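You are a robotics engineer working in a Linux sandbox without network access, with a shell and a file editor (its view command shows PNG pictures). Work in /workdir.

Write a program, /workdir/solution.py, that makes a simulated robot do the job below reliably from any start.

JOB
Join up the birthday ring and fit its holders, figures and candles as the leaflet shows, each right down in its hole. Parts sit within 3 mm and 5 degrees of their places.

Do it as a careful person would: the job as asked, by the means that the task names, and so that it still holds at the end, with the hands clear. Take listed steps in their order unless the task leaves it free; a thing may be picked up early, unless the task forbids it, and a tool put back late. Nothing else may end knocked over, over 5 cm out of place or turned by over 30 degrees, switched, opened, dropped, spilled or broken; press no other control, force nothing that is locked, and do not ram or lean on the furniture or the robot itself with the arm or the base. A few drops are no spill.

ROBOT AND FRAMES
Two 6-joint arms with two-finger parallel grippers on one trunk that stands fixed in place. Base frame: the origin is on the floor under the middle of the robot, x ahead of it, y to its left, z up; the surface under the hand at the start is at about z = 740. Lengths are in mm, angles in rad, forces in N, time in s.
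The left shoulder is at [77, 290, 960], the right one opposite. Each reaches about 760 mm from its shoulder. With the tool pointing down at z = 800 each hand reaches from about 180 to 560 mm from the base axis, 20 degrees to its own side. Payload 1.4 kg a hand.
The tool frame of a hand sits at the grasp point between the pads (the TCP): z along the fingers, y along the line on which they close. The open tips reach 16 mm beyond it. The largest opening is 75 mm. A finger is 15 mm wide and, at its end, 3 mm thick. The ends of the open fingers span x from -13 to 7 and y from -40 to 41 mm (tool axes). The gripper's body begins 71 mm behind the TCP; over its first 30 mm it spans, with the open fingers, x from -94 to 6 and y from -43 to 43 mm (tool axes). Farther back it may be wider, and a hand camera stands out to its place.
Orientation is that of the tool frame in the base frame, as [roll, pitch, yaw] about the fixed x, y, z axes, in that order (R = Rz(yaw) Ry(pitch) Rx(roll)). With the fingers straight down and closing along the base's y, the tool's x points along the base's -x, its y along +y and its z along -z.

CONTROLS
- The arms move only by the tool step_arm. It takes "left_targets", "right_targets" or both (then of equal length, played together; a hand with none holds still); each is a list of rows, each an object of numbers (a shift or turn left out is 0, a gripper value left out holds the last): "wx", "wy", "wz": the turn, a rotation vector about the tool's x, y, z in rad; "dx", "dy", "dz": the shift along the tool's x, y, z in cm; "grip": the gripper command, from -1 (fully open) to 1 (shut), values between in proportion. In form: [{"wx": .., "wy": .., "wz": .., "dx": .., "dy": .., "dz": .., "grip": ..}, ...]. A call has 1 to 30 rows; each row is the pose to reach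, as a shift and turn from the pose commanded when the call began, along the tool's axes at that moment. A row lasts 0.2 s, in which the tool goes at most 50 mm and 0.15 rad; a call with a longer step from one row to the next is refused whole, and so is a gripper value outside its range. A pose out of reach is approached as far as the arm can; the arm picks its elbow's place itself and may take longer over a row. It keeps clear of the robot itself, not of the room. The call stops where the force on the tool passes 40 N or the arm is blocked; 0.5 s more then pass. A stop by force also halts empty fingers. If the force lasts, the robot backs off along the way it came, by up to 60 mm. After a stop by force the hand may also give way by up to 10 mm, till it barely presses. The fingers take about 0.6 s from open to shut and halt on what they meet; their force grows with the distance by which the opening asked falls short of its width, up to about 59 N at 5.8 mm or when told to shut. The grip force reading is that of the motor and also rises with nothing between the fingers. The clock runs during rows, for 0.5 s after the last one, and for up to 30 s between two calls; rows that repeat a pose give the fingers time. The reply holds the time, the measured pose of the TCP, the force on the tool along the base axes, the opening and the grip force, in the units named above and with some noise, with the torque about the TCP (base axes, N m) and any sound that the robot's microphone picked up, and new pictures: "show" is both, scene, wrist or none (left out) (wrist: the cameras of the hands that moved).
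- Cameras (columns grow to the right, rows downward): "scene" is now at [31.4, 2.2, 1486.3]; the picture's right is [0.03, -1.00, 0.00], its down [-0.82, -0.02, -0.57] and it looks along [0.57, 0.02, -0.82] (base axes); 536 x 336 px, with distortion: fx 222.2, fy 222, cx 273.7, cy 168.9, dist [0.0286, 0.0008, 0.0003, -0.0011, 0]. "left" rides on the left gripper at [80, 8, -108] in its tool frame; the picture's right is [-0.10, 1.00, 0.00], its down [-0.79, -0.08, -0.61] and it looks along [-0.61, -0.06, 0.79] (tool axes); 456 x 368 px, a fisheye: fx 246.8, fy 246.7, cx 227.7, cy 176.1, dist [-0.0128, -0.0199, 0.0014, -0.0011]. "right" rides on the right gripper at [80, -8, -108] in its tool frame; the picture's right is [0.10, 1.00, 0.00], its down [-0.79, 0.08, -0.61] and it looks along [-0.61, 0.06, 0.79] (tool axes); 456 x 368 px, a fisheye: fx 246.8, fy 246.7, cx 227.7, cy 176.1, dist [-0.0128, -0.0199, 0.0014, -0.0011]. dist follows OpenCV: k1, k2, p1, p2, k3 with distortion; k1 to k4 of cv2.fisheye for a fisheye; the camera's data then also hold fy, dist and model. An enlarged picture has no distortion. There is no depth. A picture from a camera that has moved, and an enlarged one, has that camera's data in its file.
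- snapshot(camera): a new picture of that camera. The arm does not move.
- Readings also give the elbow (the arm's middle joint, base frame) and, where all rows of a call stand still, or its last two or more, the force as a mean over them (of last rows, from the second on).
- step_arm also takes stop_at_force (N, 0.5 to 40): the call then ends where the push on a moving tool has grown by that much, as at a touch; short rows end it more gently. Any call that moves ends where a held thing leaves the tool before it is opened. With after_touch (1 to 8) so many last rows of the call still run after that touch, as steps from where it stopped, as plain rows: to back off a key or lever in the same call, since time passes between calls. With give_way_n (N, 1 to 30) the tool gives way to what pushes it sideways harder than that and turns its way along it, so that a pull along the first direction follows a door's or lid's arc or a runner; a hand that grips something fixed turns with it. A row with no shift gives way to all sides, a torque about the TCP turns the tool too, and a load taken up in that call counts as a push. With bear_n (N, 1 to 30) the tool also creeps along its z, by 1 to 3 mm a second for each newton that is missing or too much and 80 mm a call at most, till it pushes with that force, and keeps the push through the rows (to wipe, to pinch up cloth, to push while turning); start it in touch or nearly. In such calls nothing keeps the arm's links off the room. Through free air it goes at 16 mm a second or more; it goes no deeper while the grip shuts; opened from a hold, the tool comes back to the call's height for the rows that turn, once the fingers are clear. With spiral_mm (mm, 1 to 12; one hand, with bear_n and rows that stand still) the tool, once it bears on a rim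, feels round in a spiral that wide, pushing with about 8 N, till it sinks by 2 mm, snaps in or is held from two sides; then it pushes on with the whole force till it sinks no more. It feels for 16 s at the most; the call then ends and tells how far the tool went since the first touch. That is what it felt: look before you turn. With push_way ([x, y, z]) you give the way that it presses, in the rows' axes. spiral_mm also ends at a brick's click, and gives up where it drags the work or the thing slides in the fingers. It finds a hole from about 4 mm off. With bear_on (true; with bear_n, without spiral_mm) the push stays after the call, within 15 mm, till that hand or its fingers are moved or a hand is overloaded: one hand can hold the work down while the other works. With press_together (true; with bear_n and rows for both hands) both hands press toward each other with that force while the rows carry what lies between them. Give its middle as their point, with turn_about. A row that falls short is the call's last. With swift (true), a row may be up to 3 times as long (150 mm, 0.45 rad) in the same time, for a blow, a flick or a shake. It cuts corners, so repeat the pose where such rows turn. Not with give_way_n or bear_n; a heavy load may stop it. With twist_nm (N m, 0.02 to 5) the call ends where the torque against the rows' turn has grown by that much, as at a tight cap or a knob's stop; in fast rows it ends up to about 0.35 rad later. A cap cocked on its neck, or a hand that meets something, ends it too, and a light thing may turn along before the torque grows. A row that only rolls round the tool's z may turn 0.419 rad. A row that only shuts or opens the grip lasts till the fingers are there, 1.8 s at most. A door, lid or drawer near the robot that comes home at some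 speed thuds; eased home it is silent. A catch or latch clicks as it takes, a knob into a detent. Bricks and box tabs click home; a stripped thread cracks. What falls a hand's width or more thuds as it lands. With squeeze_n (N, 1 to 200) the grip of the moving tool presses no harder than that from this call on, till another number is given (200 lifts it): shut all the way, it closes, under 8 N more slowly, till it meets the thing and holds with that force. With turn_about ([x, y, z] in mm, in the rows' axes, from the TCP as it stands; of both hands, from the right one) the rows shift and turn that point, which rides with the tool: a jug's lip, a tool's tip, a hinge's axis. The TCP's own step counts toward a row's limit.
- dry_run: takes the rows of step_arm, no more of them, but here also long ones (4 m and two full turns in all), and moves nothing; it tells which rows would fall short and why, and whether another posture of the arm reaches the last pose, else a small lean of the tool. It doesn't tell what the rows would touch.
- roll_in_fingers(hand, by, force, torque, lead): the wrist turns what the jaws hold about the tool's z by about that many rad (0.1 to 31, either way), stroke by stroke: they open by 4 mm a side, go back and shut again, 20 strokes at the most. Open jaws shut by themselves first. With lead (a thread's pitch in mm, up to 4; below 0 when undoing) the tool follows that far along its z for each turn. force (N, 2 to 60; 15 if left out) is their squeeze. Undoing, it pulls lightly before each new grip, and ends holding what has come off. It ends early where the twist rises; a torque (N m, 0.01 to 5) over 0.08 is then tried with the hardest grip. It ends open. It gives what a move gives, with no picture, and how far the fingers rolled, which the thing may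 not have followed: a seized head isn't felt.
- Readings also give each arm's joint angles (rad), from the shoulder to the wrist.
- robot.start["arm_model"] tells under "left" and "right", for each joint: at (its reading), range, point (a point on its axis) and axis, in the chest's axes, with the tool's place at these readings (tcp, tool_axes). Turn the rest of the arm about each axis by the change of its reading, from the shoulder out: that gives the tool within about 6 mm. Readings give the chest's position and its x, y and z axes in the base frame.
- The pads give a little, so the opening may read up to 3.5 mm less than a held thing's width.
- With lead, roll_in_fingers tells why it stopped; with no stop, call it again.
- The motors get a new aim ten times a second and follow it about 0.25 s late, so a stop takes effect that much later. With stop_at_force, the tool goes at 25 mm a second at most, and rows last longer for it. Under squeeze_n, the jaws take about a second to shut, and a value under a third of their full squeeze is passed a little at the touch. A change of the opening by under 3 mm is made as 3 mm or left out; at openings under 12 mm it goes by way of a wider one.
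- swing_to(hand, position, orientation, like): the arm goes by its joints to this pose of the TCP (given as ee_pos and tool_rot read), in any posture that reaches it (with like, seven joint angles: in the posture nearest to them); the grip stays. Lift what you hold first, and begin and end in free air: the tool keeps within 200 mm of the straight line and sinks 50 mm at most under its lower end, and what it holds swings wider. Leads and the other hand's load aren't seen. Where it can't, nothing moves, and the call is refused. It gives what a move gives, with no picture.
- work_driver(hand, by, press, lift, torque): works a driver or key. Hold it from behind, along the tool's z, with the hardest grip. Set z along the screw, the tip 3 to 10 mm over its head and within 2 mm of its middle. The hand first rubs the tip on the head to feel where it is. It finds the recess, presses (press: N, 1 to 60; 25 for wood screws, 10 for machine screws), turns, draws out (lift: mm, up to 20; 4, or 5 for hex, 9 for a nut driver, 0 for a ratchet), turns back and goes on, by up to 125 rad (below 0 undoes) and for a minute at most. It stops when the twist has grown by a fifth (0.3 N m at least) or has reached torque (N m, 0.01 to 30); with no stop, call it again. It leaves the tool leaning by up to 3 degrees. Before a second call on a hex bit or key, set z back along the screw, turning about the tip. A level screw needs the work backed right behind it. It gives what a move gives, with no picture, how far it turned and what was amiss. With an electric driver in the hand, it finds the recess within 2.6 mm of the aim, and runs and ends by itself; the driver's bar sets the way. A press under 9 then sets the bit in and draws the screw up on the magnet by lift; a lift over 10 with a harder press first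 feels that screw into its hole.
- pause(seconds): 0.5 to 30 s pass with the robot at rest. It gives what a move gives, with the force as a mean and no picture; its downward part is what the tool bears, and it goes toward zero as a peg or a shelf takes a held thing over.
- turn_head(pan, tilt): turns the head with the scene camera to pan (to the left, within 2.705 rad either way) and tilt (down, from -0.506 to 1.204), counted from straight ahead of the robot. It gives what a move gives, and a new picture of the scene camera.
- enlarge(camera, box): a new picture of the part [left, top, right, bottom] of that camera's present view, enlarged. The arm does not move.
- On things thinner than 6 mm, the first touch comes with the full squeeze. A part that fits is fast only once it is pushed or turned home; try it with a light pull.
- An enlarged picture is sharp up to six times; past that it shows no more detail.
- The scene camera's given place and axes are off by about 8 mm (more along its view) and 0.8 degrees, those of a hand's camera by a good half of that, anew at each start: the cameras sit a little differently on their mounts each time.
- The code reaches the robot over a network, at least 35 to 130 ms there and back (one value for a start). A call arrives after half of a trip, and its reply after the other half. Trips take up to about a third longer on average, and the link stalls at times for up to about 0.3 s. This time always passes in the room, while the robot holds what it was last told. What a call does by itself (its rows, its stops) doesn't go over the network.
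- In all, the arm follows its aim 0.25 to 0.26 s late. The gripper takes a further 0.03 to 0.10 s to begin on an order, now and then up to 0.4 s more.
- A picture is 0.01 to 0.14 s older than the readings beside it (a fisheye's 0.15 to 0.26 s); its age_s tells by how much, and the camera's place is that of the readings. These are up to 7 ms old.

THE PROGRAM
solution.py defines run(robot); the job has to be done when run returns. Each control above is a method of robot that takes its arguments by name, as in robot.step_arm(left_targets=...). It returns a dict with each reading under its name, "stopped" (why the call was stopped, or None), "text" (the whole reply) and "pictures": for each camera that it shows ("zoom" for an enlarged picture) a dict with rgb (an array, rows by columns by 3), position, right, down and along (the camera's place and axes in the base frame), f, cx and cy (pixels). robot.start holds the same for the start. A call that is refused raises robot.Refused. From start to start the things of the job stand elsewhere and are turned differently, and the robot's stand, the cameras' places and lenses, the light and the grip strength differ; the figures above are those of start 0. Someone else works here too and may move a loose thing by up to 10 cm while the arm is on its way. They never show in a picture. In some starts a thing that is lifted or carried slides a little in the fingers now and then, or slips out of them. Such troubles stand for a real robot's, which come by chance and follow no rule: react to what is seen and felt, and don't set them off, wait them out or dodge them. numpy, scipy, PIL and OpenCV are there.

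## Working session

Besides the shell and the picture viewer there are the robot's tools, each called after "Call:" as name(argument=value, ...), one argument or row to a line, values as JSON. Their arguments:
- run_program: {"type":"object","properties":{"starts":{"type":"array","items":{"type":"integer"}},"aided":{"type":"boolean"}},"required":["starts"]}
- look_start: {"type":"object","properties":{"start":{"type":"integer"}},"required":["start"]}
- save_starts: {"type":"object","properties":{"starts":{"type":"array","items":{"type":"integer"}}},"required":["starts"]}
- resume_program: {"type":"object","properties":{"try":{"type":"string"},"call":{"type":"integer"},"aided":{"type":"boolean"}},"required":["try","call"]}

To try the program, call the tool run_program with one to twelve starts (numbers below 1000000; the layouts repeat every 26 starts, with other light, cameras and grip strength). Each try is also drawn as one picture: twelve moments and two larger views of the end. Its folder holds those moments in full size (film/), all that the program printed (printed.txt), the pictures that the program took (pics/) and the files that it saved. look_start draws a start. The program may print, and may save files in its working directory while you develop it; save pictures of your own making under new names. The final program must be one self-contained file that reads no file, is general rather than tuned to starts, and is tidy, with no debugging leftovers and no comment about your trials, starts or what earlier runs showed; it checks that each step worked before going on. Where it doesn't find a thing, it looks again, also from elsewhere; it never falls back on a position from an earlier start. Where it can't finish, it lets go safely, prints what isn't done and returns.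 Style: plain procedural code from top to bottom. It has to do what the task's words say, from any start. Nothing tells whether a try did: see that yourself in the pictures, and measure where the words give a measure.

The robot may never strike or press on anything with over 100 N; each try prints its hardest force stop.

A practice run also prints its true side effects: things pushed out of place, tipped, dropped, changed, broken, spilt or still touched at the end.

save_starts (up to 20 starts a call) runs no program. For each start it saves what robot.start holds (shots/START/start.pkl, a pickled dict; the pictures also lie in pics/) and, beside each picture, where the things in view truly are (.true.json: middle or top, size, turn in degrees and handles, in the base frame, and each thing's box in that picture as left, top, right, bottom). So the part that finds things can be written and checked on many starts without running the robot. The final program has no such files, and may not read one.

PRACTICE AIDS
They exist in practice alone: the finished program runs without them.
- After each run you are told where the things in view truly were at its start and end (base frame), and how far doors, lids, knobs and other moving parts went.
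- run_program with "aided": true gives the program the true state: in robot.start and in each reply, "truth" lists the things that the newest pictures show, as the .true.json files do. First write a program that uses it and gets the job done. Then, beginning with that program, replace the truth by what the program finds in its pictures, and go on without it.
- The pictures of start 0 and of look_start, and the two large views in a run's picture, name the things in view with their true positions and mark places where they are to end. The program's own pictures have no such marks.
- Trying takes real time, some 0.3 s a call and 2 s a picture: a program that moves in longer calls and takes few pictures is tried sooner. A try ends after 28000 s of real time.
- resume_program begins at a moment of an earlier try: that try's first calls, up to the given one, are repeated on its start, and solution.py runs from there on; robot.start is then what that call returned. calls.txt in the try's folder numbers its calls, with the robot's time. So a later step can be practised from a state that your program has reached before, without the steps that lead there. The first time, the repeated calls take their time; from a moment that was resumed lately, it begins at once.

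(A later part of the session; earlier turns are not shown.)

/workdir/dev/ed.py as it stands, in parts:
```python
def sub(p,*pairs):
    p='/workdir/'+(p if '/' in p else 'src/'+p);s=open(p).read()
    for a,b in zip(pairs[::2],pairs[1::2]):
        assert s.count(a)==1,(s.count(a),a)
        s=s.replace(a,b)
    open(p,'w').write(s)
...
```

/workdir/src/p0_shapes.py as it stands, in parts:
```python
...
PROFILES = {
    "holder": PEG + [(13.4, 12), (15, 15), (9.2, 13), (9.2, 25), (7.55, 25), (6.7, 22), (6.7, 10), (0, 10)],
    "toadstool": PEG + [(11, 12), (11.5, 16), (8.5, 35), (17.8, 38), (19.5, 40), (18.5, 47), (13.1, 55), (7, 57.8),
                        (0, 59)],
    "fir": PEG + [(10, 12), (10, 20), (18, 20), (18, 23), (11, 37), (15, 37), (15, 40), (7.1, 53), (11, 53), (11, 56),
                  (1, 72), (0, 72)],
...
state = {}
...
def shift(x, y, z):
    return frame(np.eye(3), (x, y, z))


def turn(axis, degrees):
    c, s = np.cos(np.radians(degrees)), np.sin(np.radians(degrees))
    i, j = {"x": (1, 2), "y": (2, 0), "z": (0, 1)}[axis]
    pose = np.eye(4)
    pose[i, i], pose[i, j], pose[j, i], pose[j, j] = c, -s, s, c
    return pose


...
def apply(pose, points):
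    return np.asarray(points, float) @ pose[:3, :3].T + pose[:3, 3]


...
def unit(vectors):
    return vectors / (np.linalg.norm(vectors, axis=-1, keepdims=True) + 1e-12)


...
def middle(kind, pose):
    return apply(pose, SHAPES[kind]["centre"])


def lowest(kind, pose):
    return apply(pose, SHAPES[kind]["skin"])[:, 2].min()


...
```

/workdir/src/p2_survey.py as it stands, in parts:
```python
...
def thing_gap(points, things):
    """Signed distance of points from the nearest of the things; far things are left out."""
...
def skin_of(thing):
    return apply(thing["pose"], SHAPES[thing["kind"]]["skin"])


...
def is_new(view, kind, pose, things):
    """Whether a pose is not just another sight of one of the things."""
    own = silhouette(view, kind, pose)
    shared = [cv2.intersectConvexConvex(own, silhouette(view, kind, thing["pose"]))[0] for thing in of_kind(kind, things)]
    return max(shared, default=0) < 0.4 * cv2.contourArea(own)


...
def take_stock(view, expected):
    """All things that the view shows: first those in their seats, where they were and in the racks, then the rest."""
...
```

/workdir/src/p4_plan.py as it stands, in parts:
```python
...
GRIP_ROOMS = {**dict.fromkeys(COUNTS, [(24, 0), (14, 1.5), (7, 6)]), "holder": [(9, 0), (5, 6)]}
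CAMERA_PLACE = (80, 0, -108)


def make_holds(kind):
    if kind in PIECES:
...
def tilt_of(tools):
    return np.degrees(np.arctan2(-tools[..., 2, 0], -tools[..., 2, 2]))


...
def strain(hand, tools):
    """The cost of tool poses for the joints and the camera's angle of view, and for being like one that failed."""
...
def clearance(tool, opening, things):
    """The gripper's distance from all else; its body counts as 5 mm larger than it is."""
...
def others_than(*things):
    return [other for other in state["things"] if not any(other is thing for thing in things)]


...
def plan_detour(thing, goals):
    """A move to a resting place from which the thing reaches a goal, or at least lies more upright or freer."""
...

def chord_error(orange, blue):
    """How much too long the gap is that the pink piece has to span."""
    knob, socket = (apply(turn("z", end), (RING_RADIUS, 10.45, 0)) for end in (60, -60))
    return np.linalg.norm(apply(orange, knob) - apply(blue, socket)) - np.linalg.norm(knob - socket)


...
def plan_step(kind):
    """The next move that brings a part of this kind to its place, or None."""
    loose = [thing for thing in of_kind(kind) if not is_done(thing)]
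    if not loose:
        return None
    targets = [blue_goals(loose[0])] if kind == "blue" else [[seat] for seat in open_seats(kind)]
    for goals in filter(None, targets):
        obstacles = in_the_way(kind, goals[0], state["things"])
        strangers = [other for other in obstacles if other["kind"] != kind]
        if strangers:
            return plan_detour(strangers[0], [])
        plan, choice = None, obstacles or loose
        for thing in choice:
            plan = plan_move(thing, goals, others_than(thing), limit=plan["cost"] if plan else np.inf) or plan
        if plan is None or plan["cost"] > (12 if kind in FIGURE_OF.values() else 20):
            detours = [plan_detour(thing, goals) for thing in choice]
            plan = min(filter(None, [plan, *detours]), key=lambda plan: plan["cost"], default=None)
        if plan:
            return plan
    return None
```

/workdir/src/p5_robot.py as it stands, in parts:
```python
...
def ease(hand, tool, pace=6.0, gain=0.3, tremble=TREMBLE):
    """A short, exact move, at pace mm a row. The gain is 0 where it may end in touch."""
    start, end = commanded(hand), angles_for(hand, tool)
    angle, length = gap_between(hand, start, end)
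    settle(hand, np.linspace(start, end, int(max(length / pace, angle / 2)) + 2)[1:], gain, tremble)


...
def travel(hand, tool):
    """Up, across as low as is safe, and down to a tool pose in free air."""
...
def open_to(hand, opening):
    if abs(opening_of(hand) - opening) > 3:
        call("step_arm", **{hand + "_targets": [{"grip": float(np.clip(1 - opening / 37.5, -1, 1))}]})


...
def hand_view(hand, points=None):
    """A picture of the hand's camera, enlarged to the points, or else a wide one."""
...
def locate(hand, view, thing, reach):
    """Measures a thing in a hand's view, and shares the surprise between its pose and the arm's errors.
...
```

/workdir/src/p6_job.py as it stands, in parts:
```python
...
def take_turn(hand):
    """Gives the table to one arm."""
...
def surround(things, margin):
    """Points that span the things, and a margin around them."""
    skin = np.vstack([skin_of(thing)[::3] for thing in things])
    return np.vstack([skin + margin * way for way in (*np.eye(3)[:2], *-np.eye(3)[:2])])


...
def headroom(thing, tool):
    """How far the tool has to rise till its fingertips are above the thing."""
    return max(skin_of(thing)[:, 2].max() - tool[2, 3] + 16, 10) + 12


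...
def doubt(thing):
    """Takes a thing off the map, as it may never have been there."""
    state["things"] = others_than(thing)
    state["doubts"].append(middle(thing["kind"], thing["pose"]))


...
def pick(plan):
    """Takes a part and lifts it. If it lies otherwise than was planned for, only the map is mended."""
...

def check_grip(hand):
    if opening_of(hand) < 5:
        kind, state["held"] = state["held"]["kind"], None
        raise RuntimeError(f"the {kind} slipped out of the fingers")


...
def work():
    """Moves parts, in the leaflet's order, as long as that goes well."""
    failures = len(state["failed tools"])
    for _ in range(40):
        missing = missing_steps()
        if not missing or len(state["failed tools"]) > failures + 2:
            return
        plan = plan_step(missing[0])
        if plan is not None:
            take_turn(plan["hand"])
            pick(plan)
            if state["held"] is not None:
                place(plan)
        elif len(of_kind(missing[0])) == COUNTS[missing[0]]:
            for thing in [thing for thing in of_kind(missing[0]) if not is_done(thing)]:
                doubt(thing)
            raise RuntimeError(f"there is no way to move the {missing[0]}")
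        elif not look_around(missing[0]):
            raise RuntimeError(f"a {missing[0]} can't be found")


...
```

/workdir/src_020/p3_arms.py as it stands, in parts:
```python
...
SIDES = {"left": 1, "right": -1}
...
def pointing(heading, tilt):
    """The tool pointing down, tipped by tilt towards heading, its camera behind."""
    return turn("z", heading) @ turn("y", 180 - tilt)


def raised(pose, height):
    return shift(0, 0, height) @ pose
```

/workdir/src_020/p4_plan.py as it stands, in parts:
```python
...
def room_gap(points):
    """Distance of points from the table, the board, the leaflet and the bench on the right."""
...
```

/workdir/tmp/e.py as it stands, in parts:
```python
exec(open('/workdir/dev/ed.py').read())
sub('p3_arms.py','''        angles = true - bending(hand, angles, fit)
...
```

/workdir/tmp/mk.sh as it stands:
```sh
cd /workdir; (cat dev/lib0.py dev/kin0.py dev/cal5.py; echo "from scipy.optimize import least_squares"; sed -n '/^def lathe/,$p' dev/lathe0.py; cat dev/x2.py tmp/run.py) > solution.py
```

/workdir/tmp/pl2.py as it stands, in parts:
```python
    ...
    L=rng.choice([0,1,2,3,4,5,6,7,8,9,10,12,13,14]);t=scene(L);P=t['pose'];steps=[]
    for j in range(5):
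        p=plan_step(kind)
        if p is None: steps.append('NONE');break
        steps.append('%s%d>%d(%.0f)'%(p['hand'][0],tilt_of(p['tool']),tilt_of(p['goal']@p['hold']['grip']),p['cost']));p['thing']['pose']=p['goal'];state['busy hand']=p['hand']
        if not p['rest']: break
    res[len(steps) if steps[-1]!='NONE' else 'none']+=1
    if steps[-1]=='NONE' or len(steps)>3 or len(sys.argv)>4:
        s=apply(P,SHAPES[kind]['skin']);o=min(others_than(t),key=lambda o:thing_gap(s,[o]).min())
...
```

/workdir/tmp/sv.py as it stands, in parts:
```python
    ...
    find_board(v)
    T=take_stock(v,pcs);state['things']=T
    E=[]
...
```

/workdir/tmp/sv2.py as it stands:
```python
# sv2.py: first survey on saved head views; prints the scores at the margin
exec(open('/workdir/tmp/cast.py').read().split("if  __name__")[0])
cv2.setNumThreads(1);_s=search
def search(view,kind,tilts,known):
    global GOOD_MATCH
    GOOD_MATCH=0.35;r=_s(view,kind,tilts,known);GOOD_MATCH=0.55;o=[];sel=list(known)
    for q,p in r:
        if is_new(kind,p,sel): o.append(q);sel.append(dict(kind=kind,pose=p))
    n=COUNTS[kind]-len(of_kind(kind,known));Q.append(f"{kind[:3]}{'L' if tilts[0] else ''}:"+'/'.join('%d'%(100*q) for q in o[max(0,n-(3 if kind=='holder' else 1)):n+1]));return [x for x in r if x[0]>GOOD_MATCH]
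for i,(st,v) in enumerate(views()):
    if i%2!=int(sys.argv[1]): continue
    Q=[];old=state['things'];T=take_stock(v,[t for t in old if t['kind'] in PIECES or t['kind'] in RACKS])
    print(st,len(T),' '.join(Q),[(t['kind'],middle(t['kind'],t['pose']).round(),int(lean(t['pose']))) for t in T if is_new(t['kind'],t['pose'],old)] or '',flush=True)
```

```bash
cd /workdir; python3 - <<'E'
exec(open('/workdir/dev/ed.py').read())
sub('src/p4_plan.py','''def chord_error(orange, blue):''','''def strokes(thing):
    """Level strokes of a fingertip that take a part into the open: (cost, where the tip starts, stroke)."""
    others, skin, centre = others_than(thing), skin_of(thing), middle(thing["kind"], thing["pose"])
    found = []
    for way in (turn("z", angle)[:3, 0] for angle in range(0, 360, 15)):
        gaps = [min(thing_gap(skin + length * way, others).min(), room_gap(skin + length * way + (0, 0, 5)).min() * 50)
                for length in np.linspace(0, STROKE, 5)]
        if min(gaps) < min(gaps[0], 0) - 2:
            continue
        cost = -min(gaps[-1], 25) / 2 + np.linalg.norm(centre + STROKE * way - state["board"][:3, 3]) / 25
        for share in (0.2, 0.45, 0.7):
            height = skin[:, 2].min() + max(share * np.ptp(skin[:, 2]), 3)
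            tips = np.r_[centre[:2], height] - np.outer(np.arange(0, 60, 2), way)
            inside = np.flatnonzero(thing_gap(tips, [thing]) < 1)
            for tip in tips[inside[-1] + 2:][:5:2] if len(inside) else []:
                if thing_gap(tip[None], others)[0] > 4:
                    found.append((cost + 4 * share, tip, tips[inside[-1]] - tip + STROKE * way))
    return sorted(found, key=lambda option: option[0])


def plan_rake(thing):
    """The best stroke with shut fingers for a part that can't be gripped where it lies, or None."""
    others = others_than(thing)
    attitudes = np.array([pointing(heading, tilt) @ shift(0, 0, -15.7)
                          for heading in range(0, 360, 15) for tilt in (-15, 0, 15, 30, 45)])
    plan, limit = None, np.inf
    for cost, tip, stroke in strokes(thing):
        tools = shift(*tip) @ attitudes
        for hand in SIDES:
            costs = cost + (strain(hand, tools) + strain(hand, shift(*stroke) @ tools)) / 3
            for i in (i for i in np.argsort(costs) if costs[i] < limit - 0.5):
                if clearance(tools[i], 0, state["things"]) > 1 and all(
                        clearance(shift(*share * stroke) @ tools[i], 0, others) > 1 for share in (1, 0.66, 0.33)):
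                    limit = costs[i]
                    plan = {"cost": limit, "thing": thing, "hand": hand, "tool": tools[i], "stroke": stroke}
    return plan


def chord_error(orange, blue):''','''CAMERA_PLACE = (80, 0, -108)
''','''CAMERA_PLACE = (80, 0, -108)
# How far a part is pushed when it can't be gripped where it lies.
STROKE = 40.0
''','''            return plan_detour(strangers[0], [])
''','''            return plan_detour(strangers[0], []) or plan_rake(strangers[0])
''','''        if plan:
            return plan
    return None''','''        if plan:
            return plan
    return next(filter(None, map(plan_rake, loose)), None) if kind in PROFILES else None''')
sub('src/p6_job.py','''def check_grip(hand):''','''def rake(plan):
    """Pushes a part into the open with shut fingers."""
    hand, thing, tool = plan["hand"], plan["thing"], plan["tool"]
    kind = thing["kind"]
    state["failed tools"].append(tool)
    state["map is fresh"] = False
    open_to(hand, 0)
    travel(hand, raised(tool, headroom(thing, tool)))
    for height in (10, 0):
        before = middle(kind, thing["pose"])
        if not locate(hand, hand_view(hand, surround([thing], 12)), thing, 6):
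            doubt(thing)
            raise RuntimeError(f"the {kind} is not where it was")
        tool = shift(*middle(kind, thing["pose"]) - before) @ tool
        ease(hand, raised(tool, height), 5, 0)
    tool = shift(*plan["stroke"]) @ tool
    ease(hand, tool, 3, 0)
    ease(hand, raised(tool, headroom(thing, tool)), 8)


def check_grip(hand):''','''            take_turn(plan["hand"])
            pick(plan)
''','''            take_turn(plan["hand"])
            if "stroke" in plan:
                return rake(plan)
            pick(plan)
''')
sub('tmp/pl2.py',"""        steps.append('%s%d>""","""        if 'stroke' in p:
            steps.append('RAKE%s%d(%.0f,h%.0f)'%(p['hand'][0],tilt_of(p['tool']),p['cost'],apply(p['tool'],(0,0,15.7))[2]-lowest(kind,p['thing']['pose'])));p['thing']['pose']=shift(*STROKE*unit(p['stroke']))@p['thing']['pose'];continue
        steps.append('%s%d>""","or len(steps)>3 or","or len(steps)>3 or 'RAKE' in steps[0] or","for j in range(5)","for j in range(7)")
sub('tmp/sv.py','is_new(kind,p,sel)','is_new(view,kind,p,sel)');sub('tmp/sv2.py','is_new(kind,p,sel)','is_new(view,kind,p,sel)',"is_new(t['kind'],t['pose'],old)","is_new(v,t['kind'],t['pose'],old)")
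sub('tmp/sv.py','T=take_stock(v,pcs)','T=take_stock(v,take_stock(v,pcs))')
E
python3 tmp/sv.py 6 2 & python3 tmp/sv.py 11 21; wait
(python3 tmp/pl2.py holder 30 1 > tmp/o0.txt; python3 tmp/pl2.py toadstool 15 1 >> tmp/o0.txt) 2>&1 & (python3 tmp/pl2.py candle 30 1 > tmp/o1.txt 2>&1; python3 tmp/pl2.py pear 15 1 >> tmp/o1.txt); wait; cat tmp/o0.txt tmp/o1.txt | sed 's/np.float64([^)]*)//g'
```

```text
11 20 blue:81 oran:85 pink:89 toad:106 fir:100 pear:107 cand:75 hold:96/91 | off [-3.  3.] max [4.5 2.5 0.8] [319. 775.] [-215  225] 20s
6 20 blue:85 oran:86 pink:85 toad:102 fir:96 pear:106 cand:89 hold: holdL:85/62 | off [1. 3.] max [4.9 1.4 1.1] [320. 778.] [-235  215] 26s
2 20 blue:87 oran:87 pink:86 toad:108 fir:91 pear:109 cand:88 hold:95/95 | off [12.  1.] max [0.7 0.8 0.5] [322. 786.] [-230  210] 19s
21 20 blue:86 oran:78 pink:86 toad:105 fir:98 pear:107 cand: candL: hold:80 holdL:83 | off [-1. -0.] max [4.1 1.8 0.5] [322. 781.] [-240  200] 30s
13 [336. 181. 762.] lean 120 dir 161 near pink 0 RAKEl0(-3,h5) l0>0(53) l30>-28(13) l36>-24(5)
1 [ 335. -128.  762.] lean 120 dir -30 near figure rack 27 RAKEr15(-3,h5) RAKEl15(-4,h5) RAKEl15(-4,h12) r30>-28(16) l36>-24(3)
holder [, , , ] {2: 14, 3: 11, 1: 3, 4: 1, 5: 1} 86s
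7 [514. 120. 773.] lean 124 dir 109 near blue 0 RAKEl15(-6,h9) l34>-16(10) l48>-24(4)
12 [ 432. -123.  773.] lean 124 dir -62 near candle rack 1 l25>25(62) l25>25(55) l25>25(55) l25>25(55) l25>25(55) l25>25(55) l25>25(55)
7 [436.  57. 764.] lean 73 dir 26 near figure rack 1 RAKEl0(-1,h8) l-8>65(16) l9>9(0)
toadstool [, , , , ] {3: 7, 2: 6, 7: 1, 1: 1} 149s
6 [418. 105. 754.] lean 90 dir -177 near figure rack 5 RAKEl0(-1,h5) l30>-59(14)
0 [516. 142. 754.] lean 90 dir 59 near blue 8 RAKEl0(-2,h5) l30>-59(22) l9>9(0)
13 [453.  38. 754.] lean 90 dir 88 near candle rack 6 RAKEl15(8,h3) RAKEl15(7,h3) RAKEl15(5,h3) l24>-65(17)
3 [496. 104. 754.] lean 90 dir 28 near pink 6 RAKEl15(2,h3) r45>45(37) l-24>65(14)
candle [, ] {2: 15, 3: 2, 1: 12, 4: 1} 214s
pear [, , , ] {2: 10, 3: 3, 1: 2} 61s
```

```bash
cd /workdir && ls && wc -l src/*.py && cat mk.sh
```

```text
dev
mk.sh
pics
runs
shots
solution.py
src
src_017
src_020
start0
tmp
   270 src/p0_shapes.py
   257 src/p1_vision.py
   368 src/p2_survey.py
    99 src/p3_arms.py
   323 src/p4_plan.py
   353 src/p5_robot.py
   419 src/p6_job.py
  2089 total
#!/bin/bash
# mk.sh dev [extra.py] | mk.sh final
cd /workdir
if [ "$1" = final ]; then cat src/p*.py > solution.py; else cat src/p*.py dev/trace.py $2 > solution.py; fi
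python3 -c "import ast;ast.parse(open('solution.py').read())" && wc -l solution.py
```

```bash
cd /workdir && cat src/p4_plan.py
```

```text
# ---------------------------------------------------------------- planning
# A hold is a dict: "grip" (the tool's pose in the part's frame), "width" (what the fingers close on),
# "opening" (before and after) and "cost". Lower costs are better; what can't be done costs inf.

# For each turned part: height of the grip, how far the fingertips go past it, width there, cost.
GRIP_PLACES = {"holder": [(22.5, 5.2, 18.4, 0), (5, 4, 15.2, 6)],
               "toadstool": [(40.5, 9, 39, 0), (40.5, 4, 39, 5), (6, 4, 15.2, 8)],
               "fir": [(38.5, 6.5, 30, 0), (54.5, 6.5, 22, 1.5), (6, 4, 15.2, 8)],
               "pear": [(27, 8, 37, 0), (27, 4, 37, 5), (6, 4, 15.2, 8)],
               "candle": [(58, 14, 12, 0), (40, 12, 12, 1.5), (45, 3.5, 12, 3), (65, 3.5, 12, 4), (28, 3.5, 12, 5)]}
# How much wider the fingers open, and at what cost. Over a holder they stay inside its flange's rim.
GRIP_ROOMS = {**dict.fromkeys(COUNTS, [(24, 0), (14, 1.5), (7, 6)]), "holder": [(9, 0), (5, 6)]}
CAMERA_PLACE = (80, 0, -108)
# How far a part is pushed when it can't be gripped where it lies.
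STROKE = 40.0


def make_holds(kind):
    if kind in PIECES:
        places = [(turn("z", angle) @ shift(RING_RADIUS, 0, 12) @ turn("z", way), 7, 47, (angle / 30) ** 2)
                  for angle in range(-45, 46, 15) for way in (-90, 90)]
        tilts = range(-30, 46, 5)
    else:
        places = [(shift(0, 0, height), *rest) for height, *rest in GRIP_PLACES[kind]]
        tilts = [*range(-65, 66, 5), *range(-180, -70, 15), *range(75, 180, 15)]
    holds = []
    for place, depth, width, cost in places:
        for tilt in tilts:
            slant = np.radians(np.clip(np.degrees(np.arcsin(np.sin(np.radians(tilt)))), -45, 45))
            pad = 3.5 * np.sin(slant), 0, 15.7 - (depth - 5 * abs(np.sin(slant))) / np.cos(slant)
            grip = place @ pointing(0, tilt) @ inverse(shift(*pad))
            if distance(kind, np.eye(4), apply(grip, finger_skin(width))).min() > -1:
                holds += [{"grip": grip, "width": width, "opening": min(width + room, 75), "cost": cost + tight}
                          for room, tight in GRIP_ROOMS[kind]
                          if distance(kind, np.eye(4), apply(grip, np.vstack([finger_skin(width + room), BODY_SKIN]))).min() > 1.5]
    return holds


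HOLDS = {kind: make_holds(kind) for kind in (*PIECES, *PROFILES)}


def spun(pose, side):
    """A turned part's pose, spun about its axis so that its y is nearest to side."""
    x = unit(np.cross(side, pose[:3, 2]))
    return frame(np.c_[x, np.cross(pose[:3, 2], x), pose[:3, 2]], pose[:3, 3])


def stances(kind, pose):
    """The poses that mean the same for this part and let the fingers close level."""
    if kind in PIECES:
        return pose[None]
    if 15 < lean(pose) < 165:
        return np.array([spun(pose, np.cross((0, 0, way), pose[:3, 2])) for way in (-1, 1)])
    return np.array([spun(pose, turn("z", heading)[:3, 1]) for heading in range(0, 360, 12)])


def tilt_of(tools):
    return np.degrees(np.arctan2(-tools[..., 2, 0], -tools[..., 2, 2]))


def clear_of_trunk(tools):
    camera, back = tools @ (87, 0, -118, 1), tools @ (-94, 0, -85, 1)
    return (camera[..., 0] > np.where(camera[..., 2] < 890, 197, 150)) & (back[..., 0] > 227)


def strain(hand, tools):
    """The cost of tool poses for the joints and the camera's angle of view, and for being like one that failed."""
    fit = state[hand]["fit"]
    cost = 0
    for height, weight in ((45, 0.3), (0, 1.0)):
        angles = joint_angles(hand, shift(*-fit[10:]) @ raised(tools, height)) - bending(hand, (0, 35, 100, 25, 0, 0), fit)
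        room = np.minimum(angles - JOINT_LIMITS[0], JOINT_LIMITS[1] - angles).min(-1)
        room = np.minimum(room, (angles[..., 2] - 29) / 2)
        cost = cost + weight * np.where(room > 2.5, (np.maximum(18 - room, 0) / 9) ** 2, np.inf)
    tilt = tilt_of(tools)
    cost = cost + ((tilt - 8) / 28) ** 2 + (angles[..., 4] / 50) ** 2 + (angles[..., 5] / 110) ** 2
    for failed in state["failed tools"]:
        cost = cost + 3 * (np.abs((tools - failed) / (0.25, 0.25, 0.25, 50)).max((-1, -2)) < 1)
    return np.where((np.abs(tilt) < 70) & clear_of_trunk(tools), cost, np.inf)


def awkwardness(kind, grip):
    """The cost of fitting a short part with the hand tipped far, where it sees and presses badly."""
    tilt = tilt_of(grip)
    return (max(abs(tilt - 3) - 30, 0) / 3) ** 2 if kind in PROFILES and kind != "candle" else 0


def clearance(tool, opening, things):
    """The gripper's distance from all else; its body counts as 5 mm larger than it is."""
    fingers = finger_skin(opening)
    points = apply(tool, np.vstack([fingers, BODY_SKIN]))
    extra = np.clip(-np.r_[fingers[:, 2], BODY_SKIN[:, 2]] / 12, 0, 5)
    gap = (room_gap(points) - extra).min()
    return gap if gap < 0 else min(gap, (thing_gap(points, things) - extra).min())


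def crowding(kind, pose, tool, opening, others):
    """The cost of what stands near the gripper, or between its camera and the part."""
    gap = clearance(tool, opening, others)
    if gap > 1.5:
        gap = min(gap, clearance(raised(tool, 20), opening, others))
    if gap <= 1.5:
        return np.inf
    spots = apply(pose, SHAPES[kind]["skin"][::len(SHAPES[kind]["skin"]) // 12])
    seen = unhidden(spots + (0, 0, 12), apply(raised(tool, 15), CAMERA_PLACE), others).mean()
    return (max(8 - gap, 0) / 3.5) ** 2 + 8 * (1 - seen) ** 2


def best_tool(hand, kind, poses, hold, others, limit=np.inf):
    """The cheapest way to have the part in that hold at one of the poses. Gives cost, tool pose, part pose."""
    tools = poses @ hold["grip"]
    costs = strain(hand, tools)
    best = limit, None, None
    for i in np.argsort(costs):
        if costs[i] >= best[0] - 0.2:
            break
        cost = costs[i] + crowding(kind, poses[i], tools[i], hold["opening"], others)
        if cost < best[0]:
            best = cost, tools[i], poses[i]
    return best if best[1] is not None else (np.inf, None, None)


def others_than(*things):
    return [other for other in state["things"] if not any(other is thing for thing in things)]


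def plan_move(thing, goals, others, rest=False, limit=np.inf):
    """The cheapest hand and hold that take a thing to one of the goals (seats, or else resting places), or None."""
    kind, holds = thing["kind"], HOLDS[thing["kind"]]
    grips = np.array([hold["grip"] for hold in holds])
    starts, ends = stances(kind, thing["pose"]), np.vstack([stances(kind, goal) for goal in goals])
    options = []
    for hand in SIDES:
        pick, put = (strain(hand, poses[:, None] @ grips).min(0) for poses in (starts, ends))
        for i, hold in enumerate(holds):
            extra = hold["cost"] + 0.5 * (hand != state["busy hand"]) + (0 if rest else awkwardness(kind, hold["grip"]))
            options.append((pick[i] + put[i] + extra, put[i], extra, hand, hold))
    plan = None
    for hope, least_put, extra, hand, hold in sorted(options, key=lambda option: option[0]):
        if hope >= limit - 0.3:
            break
        pick, tool, _ = best_tool(hand, kind, starts, hold, others, limit - extra - least_put)
        if tool is not None:
            put, _, goal = best_tool(hand, kind, ends, hold, others, limit - extra - pick)
            if goal is not None:
                limit = pick + put + extra
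                plan = {"cost": limit, "thing": thing, "hand": hand, "hold": hold, "tool": tool, "goal": goal,
                        "rest": rest}
    return plan


def ring_room(pose):
    """Points that cover the ring whose blue piece has that pose."""
    return apply(pose, np.vstack([np.c_[arc((0, 0), radius, 0, 355, 72), np.full(72, 8)] for radius in (66, 90, 113)]))


def ring_fits(pose, things, margin):
    points = ring_room(pose)
    return on_board(points)[1].max() < 8 - margin and thing_gap(points, things).min() > 3 + margin


def blue_goals(blue):
    """Poses for the blue piece that leave room for the ring, nearest to the board's free middle first."""
    small = [thing for thing in others_than(blue) if thing["kind"] not in PIECES]
    racks = [thing for thing in small if thing["kind"] in RACKS]
    yaw = bearing(state["board"][:3, 0])
    grid = sorted(((x, y) for x in range(-30, 31, 15) for y in range(-100, 201, 15)), key=lambda at: np.hypot(at[0] + 15, at[1]))
    for things in (small, racks):
        poses = [shift(*apply(state["board"], (x, y, 0))) @ turn("z", yaw + angle) for x, y in grid for angle in (0, -30, 30)]
        poses = [pose for pose in poses if ring_fits(pose, things, 20) and not in_the_way("blue", pose, others_than(blue))]
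        if poses:
            return poses[:9]
    return []


def in_the_way(kind, goal, things):
    """Those of the things that are loose and lie where a part is to go."""
    return [thing for thing in things if thing["kind"] not in RACKS and thing is not state["held"]
            and distance(kind, goal, skin_of(thing)).min() < 6 and not is_done(thing)]


def resting_places(thing, tilts):
    """Free places on the board outside the ring; for each a list of poses in which the thing can lie there."""
    kind, others = thing["kind"], others_than(thing)
    depth, length = state["board size"] / 2
    points = apply(state["board"], [(x, y, 8) for x in np.arange(30 - depth, depth - 29, 20)
                                    for y in np.arange(30 - length, length - 29, 20)])
    ring = np.vstack([ring_room(blue["pose"]) for blue in of_kind("blue", others)] + [np.zeros((1, 3))])
    ring_gap = np.linalg.norm(points[:, None] - ring, axis=2).min(1)
    free = np.min([thing_gap(points, others), ring_gap, 10 - on_board(points)[1]], axis=0)
    wish = (380, 440) if kind in PIECES else (340, 20)
    costs = np.linalg.norm(points[:, :2] - wish, axis=1) / 100 + np.maximum(45 - free, 0) / 6
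    places, taken = [], []
    for point in points[np.argsort(costs)]:
        if len(places) < 6 and all(np.linalg.norm(point - other) > 45 for other in taken):
            poses = [resting_pose(kind, (*point[:2], BOARD_Z), tilt, yaw) for tilt in tilts
                     for yaw in ([0] if kind in PROFILES and tilt % 180 == 0 else range(0, 360, 30))]
            poses = [pose for pose in poses if on_board(middle(kind, pose))[1] < -SHAPES[kind]["reach"] / 2
                     and thing_gap(apply(pose, SHAPES[kind]["skin"]), others).min() > 15
                     and distance(kind, pose, ring).min() > 15]
            if poses:
                taken.append(point)
                places.append(poses)
    return places


def plan_detour(thing, goals):
    """A move to a resting place from which the thing reaches a goal, or at least lies more upright or freer."""
    kind, others = thing["kind"], others_than(thing)
    hemmed_in = thing_gap(skin_of(thing), others).min() < 25
    tilts = RESTING_TILTS.get(kind, [0])
    for tilt in tilts:
        plans = []
        for poses in resting_places(thing, [tilt]):
            for pose in poses:
                first = plan_move(thing, [pose], others, rest=True)
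                second = first and (plan_move({"kind": kind, "pose": pose}, goals, others) if goals else {"cost": 0})
                if second or (first and (tilt < lean(thing["pose"]) - 20 or hemmed_in)):
                    plans.append(dict(first, cost=first["cost"] + (second["cost"] if second else 50) + 3))
            if any(plan["cost"] < 15 for plan in plans):
                break
        if plans:
            return min(plans, key=lambda plan: plan["cost"])
    return None


def strokes(thing):
    """Level strokes of a fingertip that take a part into the open: (cost, where the tip starts, stroke)."""
    others, skin, centre = others_than(thing), skin_of(thing), middle(thing["kind"], thing["pose"])
    found = []
    for way in (turn("z", angle)[:3, 0] for angle in range(0, 360, 15)):
        gaps = [min(thing_gap(skin + length * way, others).min(), room_gap(skin + length * way + (0, 0, 5)).min() * 50)
                for length in np.linspace(0, STROKE, 5)]
        if min(gaps) < min(gaps[0], 0) - 2:
            continue
        cost = -min(gaps[-1], 25) / 2 + np.linalg.norm(centre + STROKE * way - state["board"][:3, 3]) / 25
        for share in (0.2, 0.45, 0.7):
            height = skin[:, 2].min() + max(share * np.ptp(skin[:, 2]), 3)
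            tips = np.r_[centre[:2], height] - np.outer(np.arange(0, 60, 2), way)
            inside = np.flatnonzero(thing_gap(tips, [thing]) < 1)
            for tip in tips[inside[-1] + 2:][:5:2] if len(inside) else []:
                if thing_gap(tip[None], others)[0] > 4:
                    found.append((cost + 4 * share, tip, tips[inside[-1]] - tip + STROKE * way))
    return sorted(found, key=lambda option: option[0])


def plan_rake(thing):
    """The best stroke with shut fingers for a part that can't be gripped where it lies, or None."""
    others = others_than(thing)
    attitudes = np.array([pointing(heading, tilt) @ shift(0, 0, -15.7)
                          for heading in range(0, 360, 15) for tilt in (-15, 0, 15, 30, 45)])
    plan, limit = None, np.inf
    for cost, tip, stroke in strokes(thing):
        tools = shift(*tip) @ attitudes
        for hand in SIDES:
            costs = cost + (strain(hand, tools) + strain(hand, shift(*stroke) @ tools)) / 3
            for i in (i for i in np.argsort(costs) if costs[i] < limit - 0.5):
                if clearance(tools[i], 0, state["things"]) > 1 and all(
                        clearance(shift(*share * stroke) @ tools[i], 0, others) > 1 for share in (1, 0.66, 0.33)):
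                    limit = costs[i]
                    plan = {"cost": limit, "thing": thing, "hand": hand, "tool": tools[i], "stroke": stroke}
    return plan


def chord_error(orange, blue):
    """How much too long the gap is that the pink piece has to span."""
    knob, socket = (apply(turn("z", end), (RING_RADIUS, 10.45, 0)) for end in (60, -60))
    return np.linalg.norm(apply(orange, knob) - apply(blue, socket)) - np.linalg.norm(knob - socket)


def is_done(thing):
    """Whether a part is where the leaflet wants it."""
    kind, pose = thing["kind"], thing["pose"]
    if thing is state["held"] or kind in RACKS or thing.get("amiss"):
        return False
    if kind == "blue":
        racks = [rack for rack in state["things"] if rack["kind"] in RACKS]
        return lies_flat(kind, pose) and (any(map(is_seated, of_kind("orange"))) or ring_fits(pose, racks, 0))
    if kind not in PIECES:
        return is_seated(thing)
    if not is_seated(thing) or not is_done(of_kind("blue")[0]):
        return False
    blue = of_kind("blue")[0]["pose"]
    joint = joint_errors(pose, seats(kind)[0], (-60,) if kind == "orange" else (60,))
    closed = kind == "pink" or abs(chord_error(pose, blue)) < 1.8 or any(is_done(pink) for pink in of_kind("pink"))
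    return np.linalg.norm(joint) < 5 and closed


def open_seats(kind):
    """The empty seats for a kind, those that are hardest to reach first."""
    filled = [thing["pose"] for thing in of_kind(kind) if is_done(thing)]
    empty = [seat for seat in seats(kind) if not any(sits_at(kind, pose, seat) for pose in filled)]
    return sorted(empty, key=lambda seat: -np.linalg.norm(seat[:2, 3] - (60, -150)))


def missing_steps():
    """The kinds that are not all in place, in the leaflet's order."""
    return [kind for kind in (*PIECES, "holder", *FIGURE_OF.values(), "candle")
            if sum(is_done(thing) for thing in of_kind(kind)) < COUNTS[kind]]


def plan_step(kind):
    """The next move that brings a part of this kind to its place, or None."""
    loose = [thing for thing in of_kind(kind) if not is_done(thing)]
    if not loose:
        return None
    targets = [blue_goals(loose[0])] if kind == "blue" else [[seat] for seat in open_seats(kind)]
    for goals in filter(None, targets):
        obstacles = in_the_way(kind, goals[0], state["things"])
        strangers = [other for other in obstacles if other["kind"] != kind]
        if strangers:
            return plan_detour(strangers[0], []) or plan_rake(strangers[0])
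        plan, choice = None, obstacles or loose
        for thing in choice:
            plan = plan_move(thing, goals, others_than(thing), limit=plan["cost"] if plan else np.inf) or plan
        if plan is None or plan["cost"] > (12 if kind in FIGURE_OF.values() else 20):
            detours = [plan_detour(thing, goals) for thing in choice]
            plan = min(filter(None, [plan, *detours]), key=lambda plan: plan["cost"], default=None)
        if plan:
            return plan
    return next(filter(None, map(plan_rake, loose)), None) if kind in PROFILES else None
```

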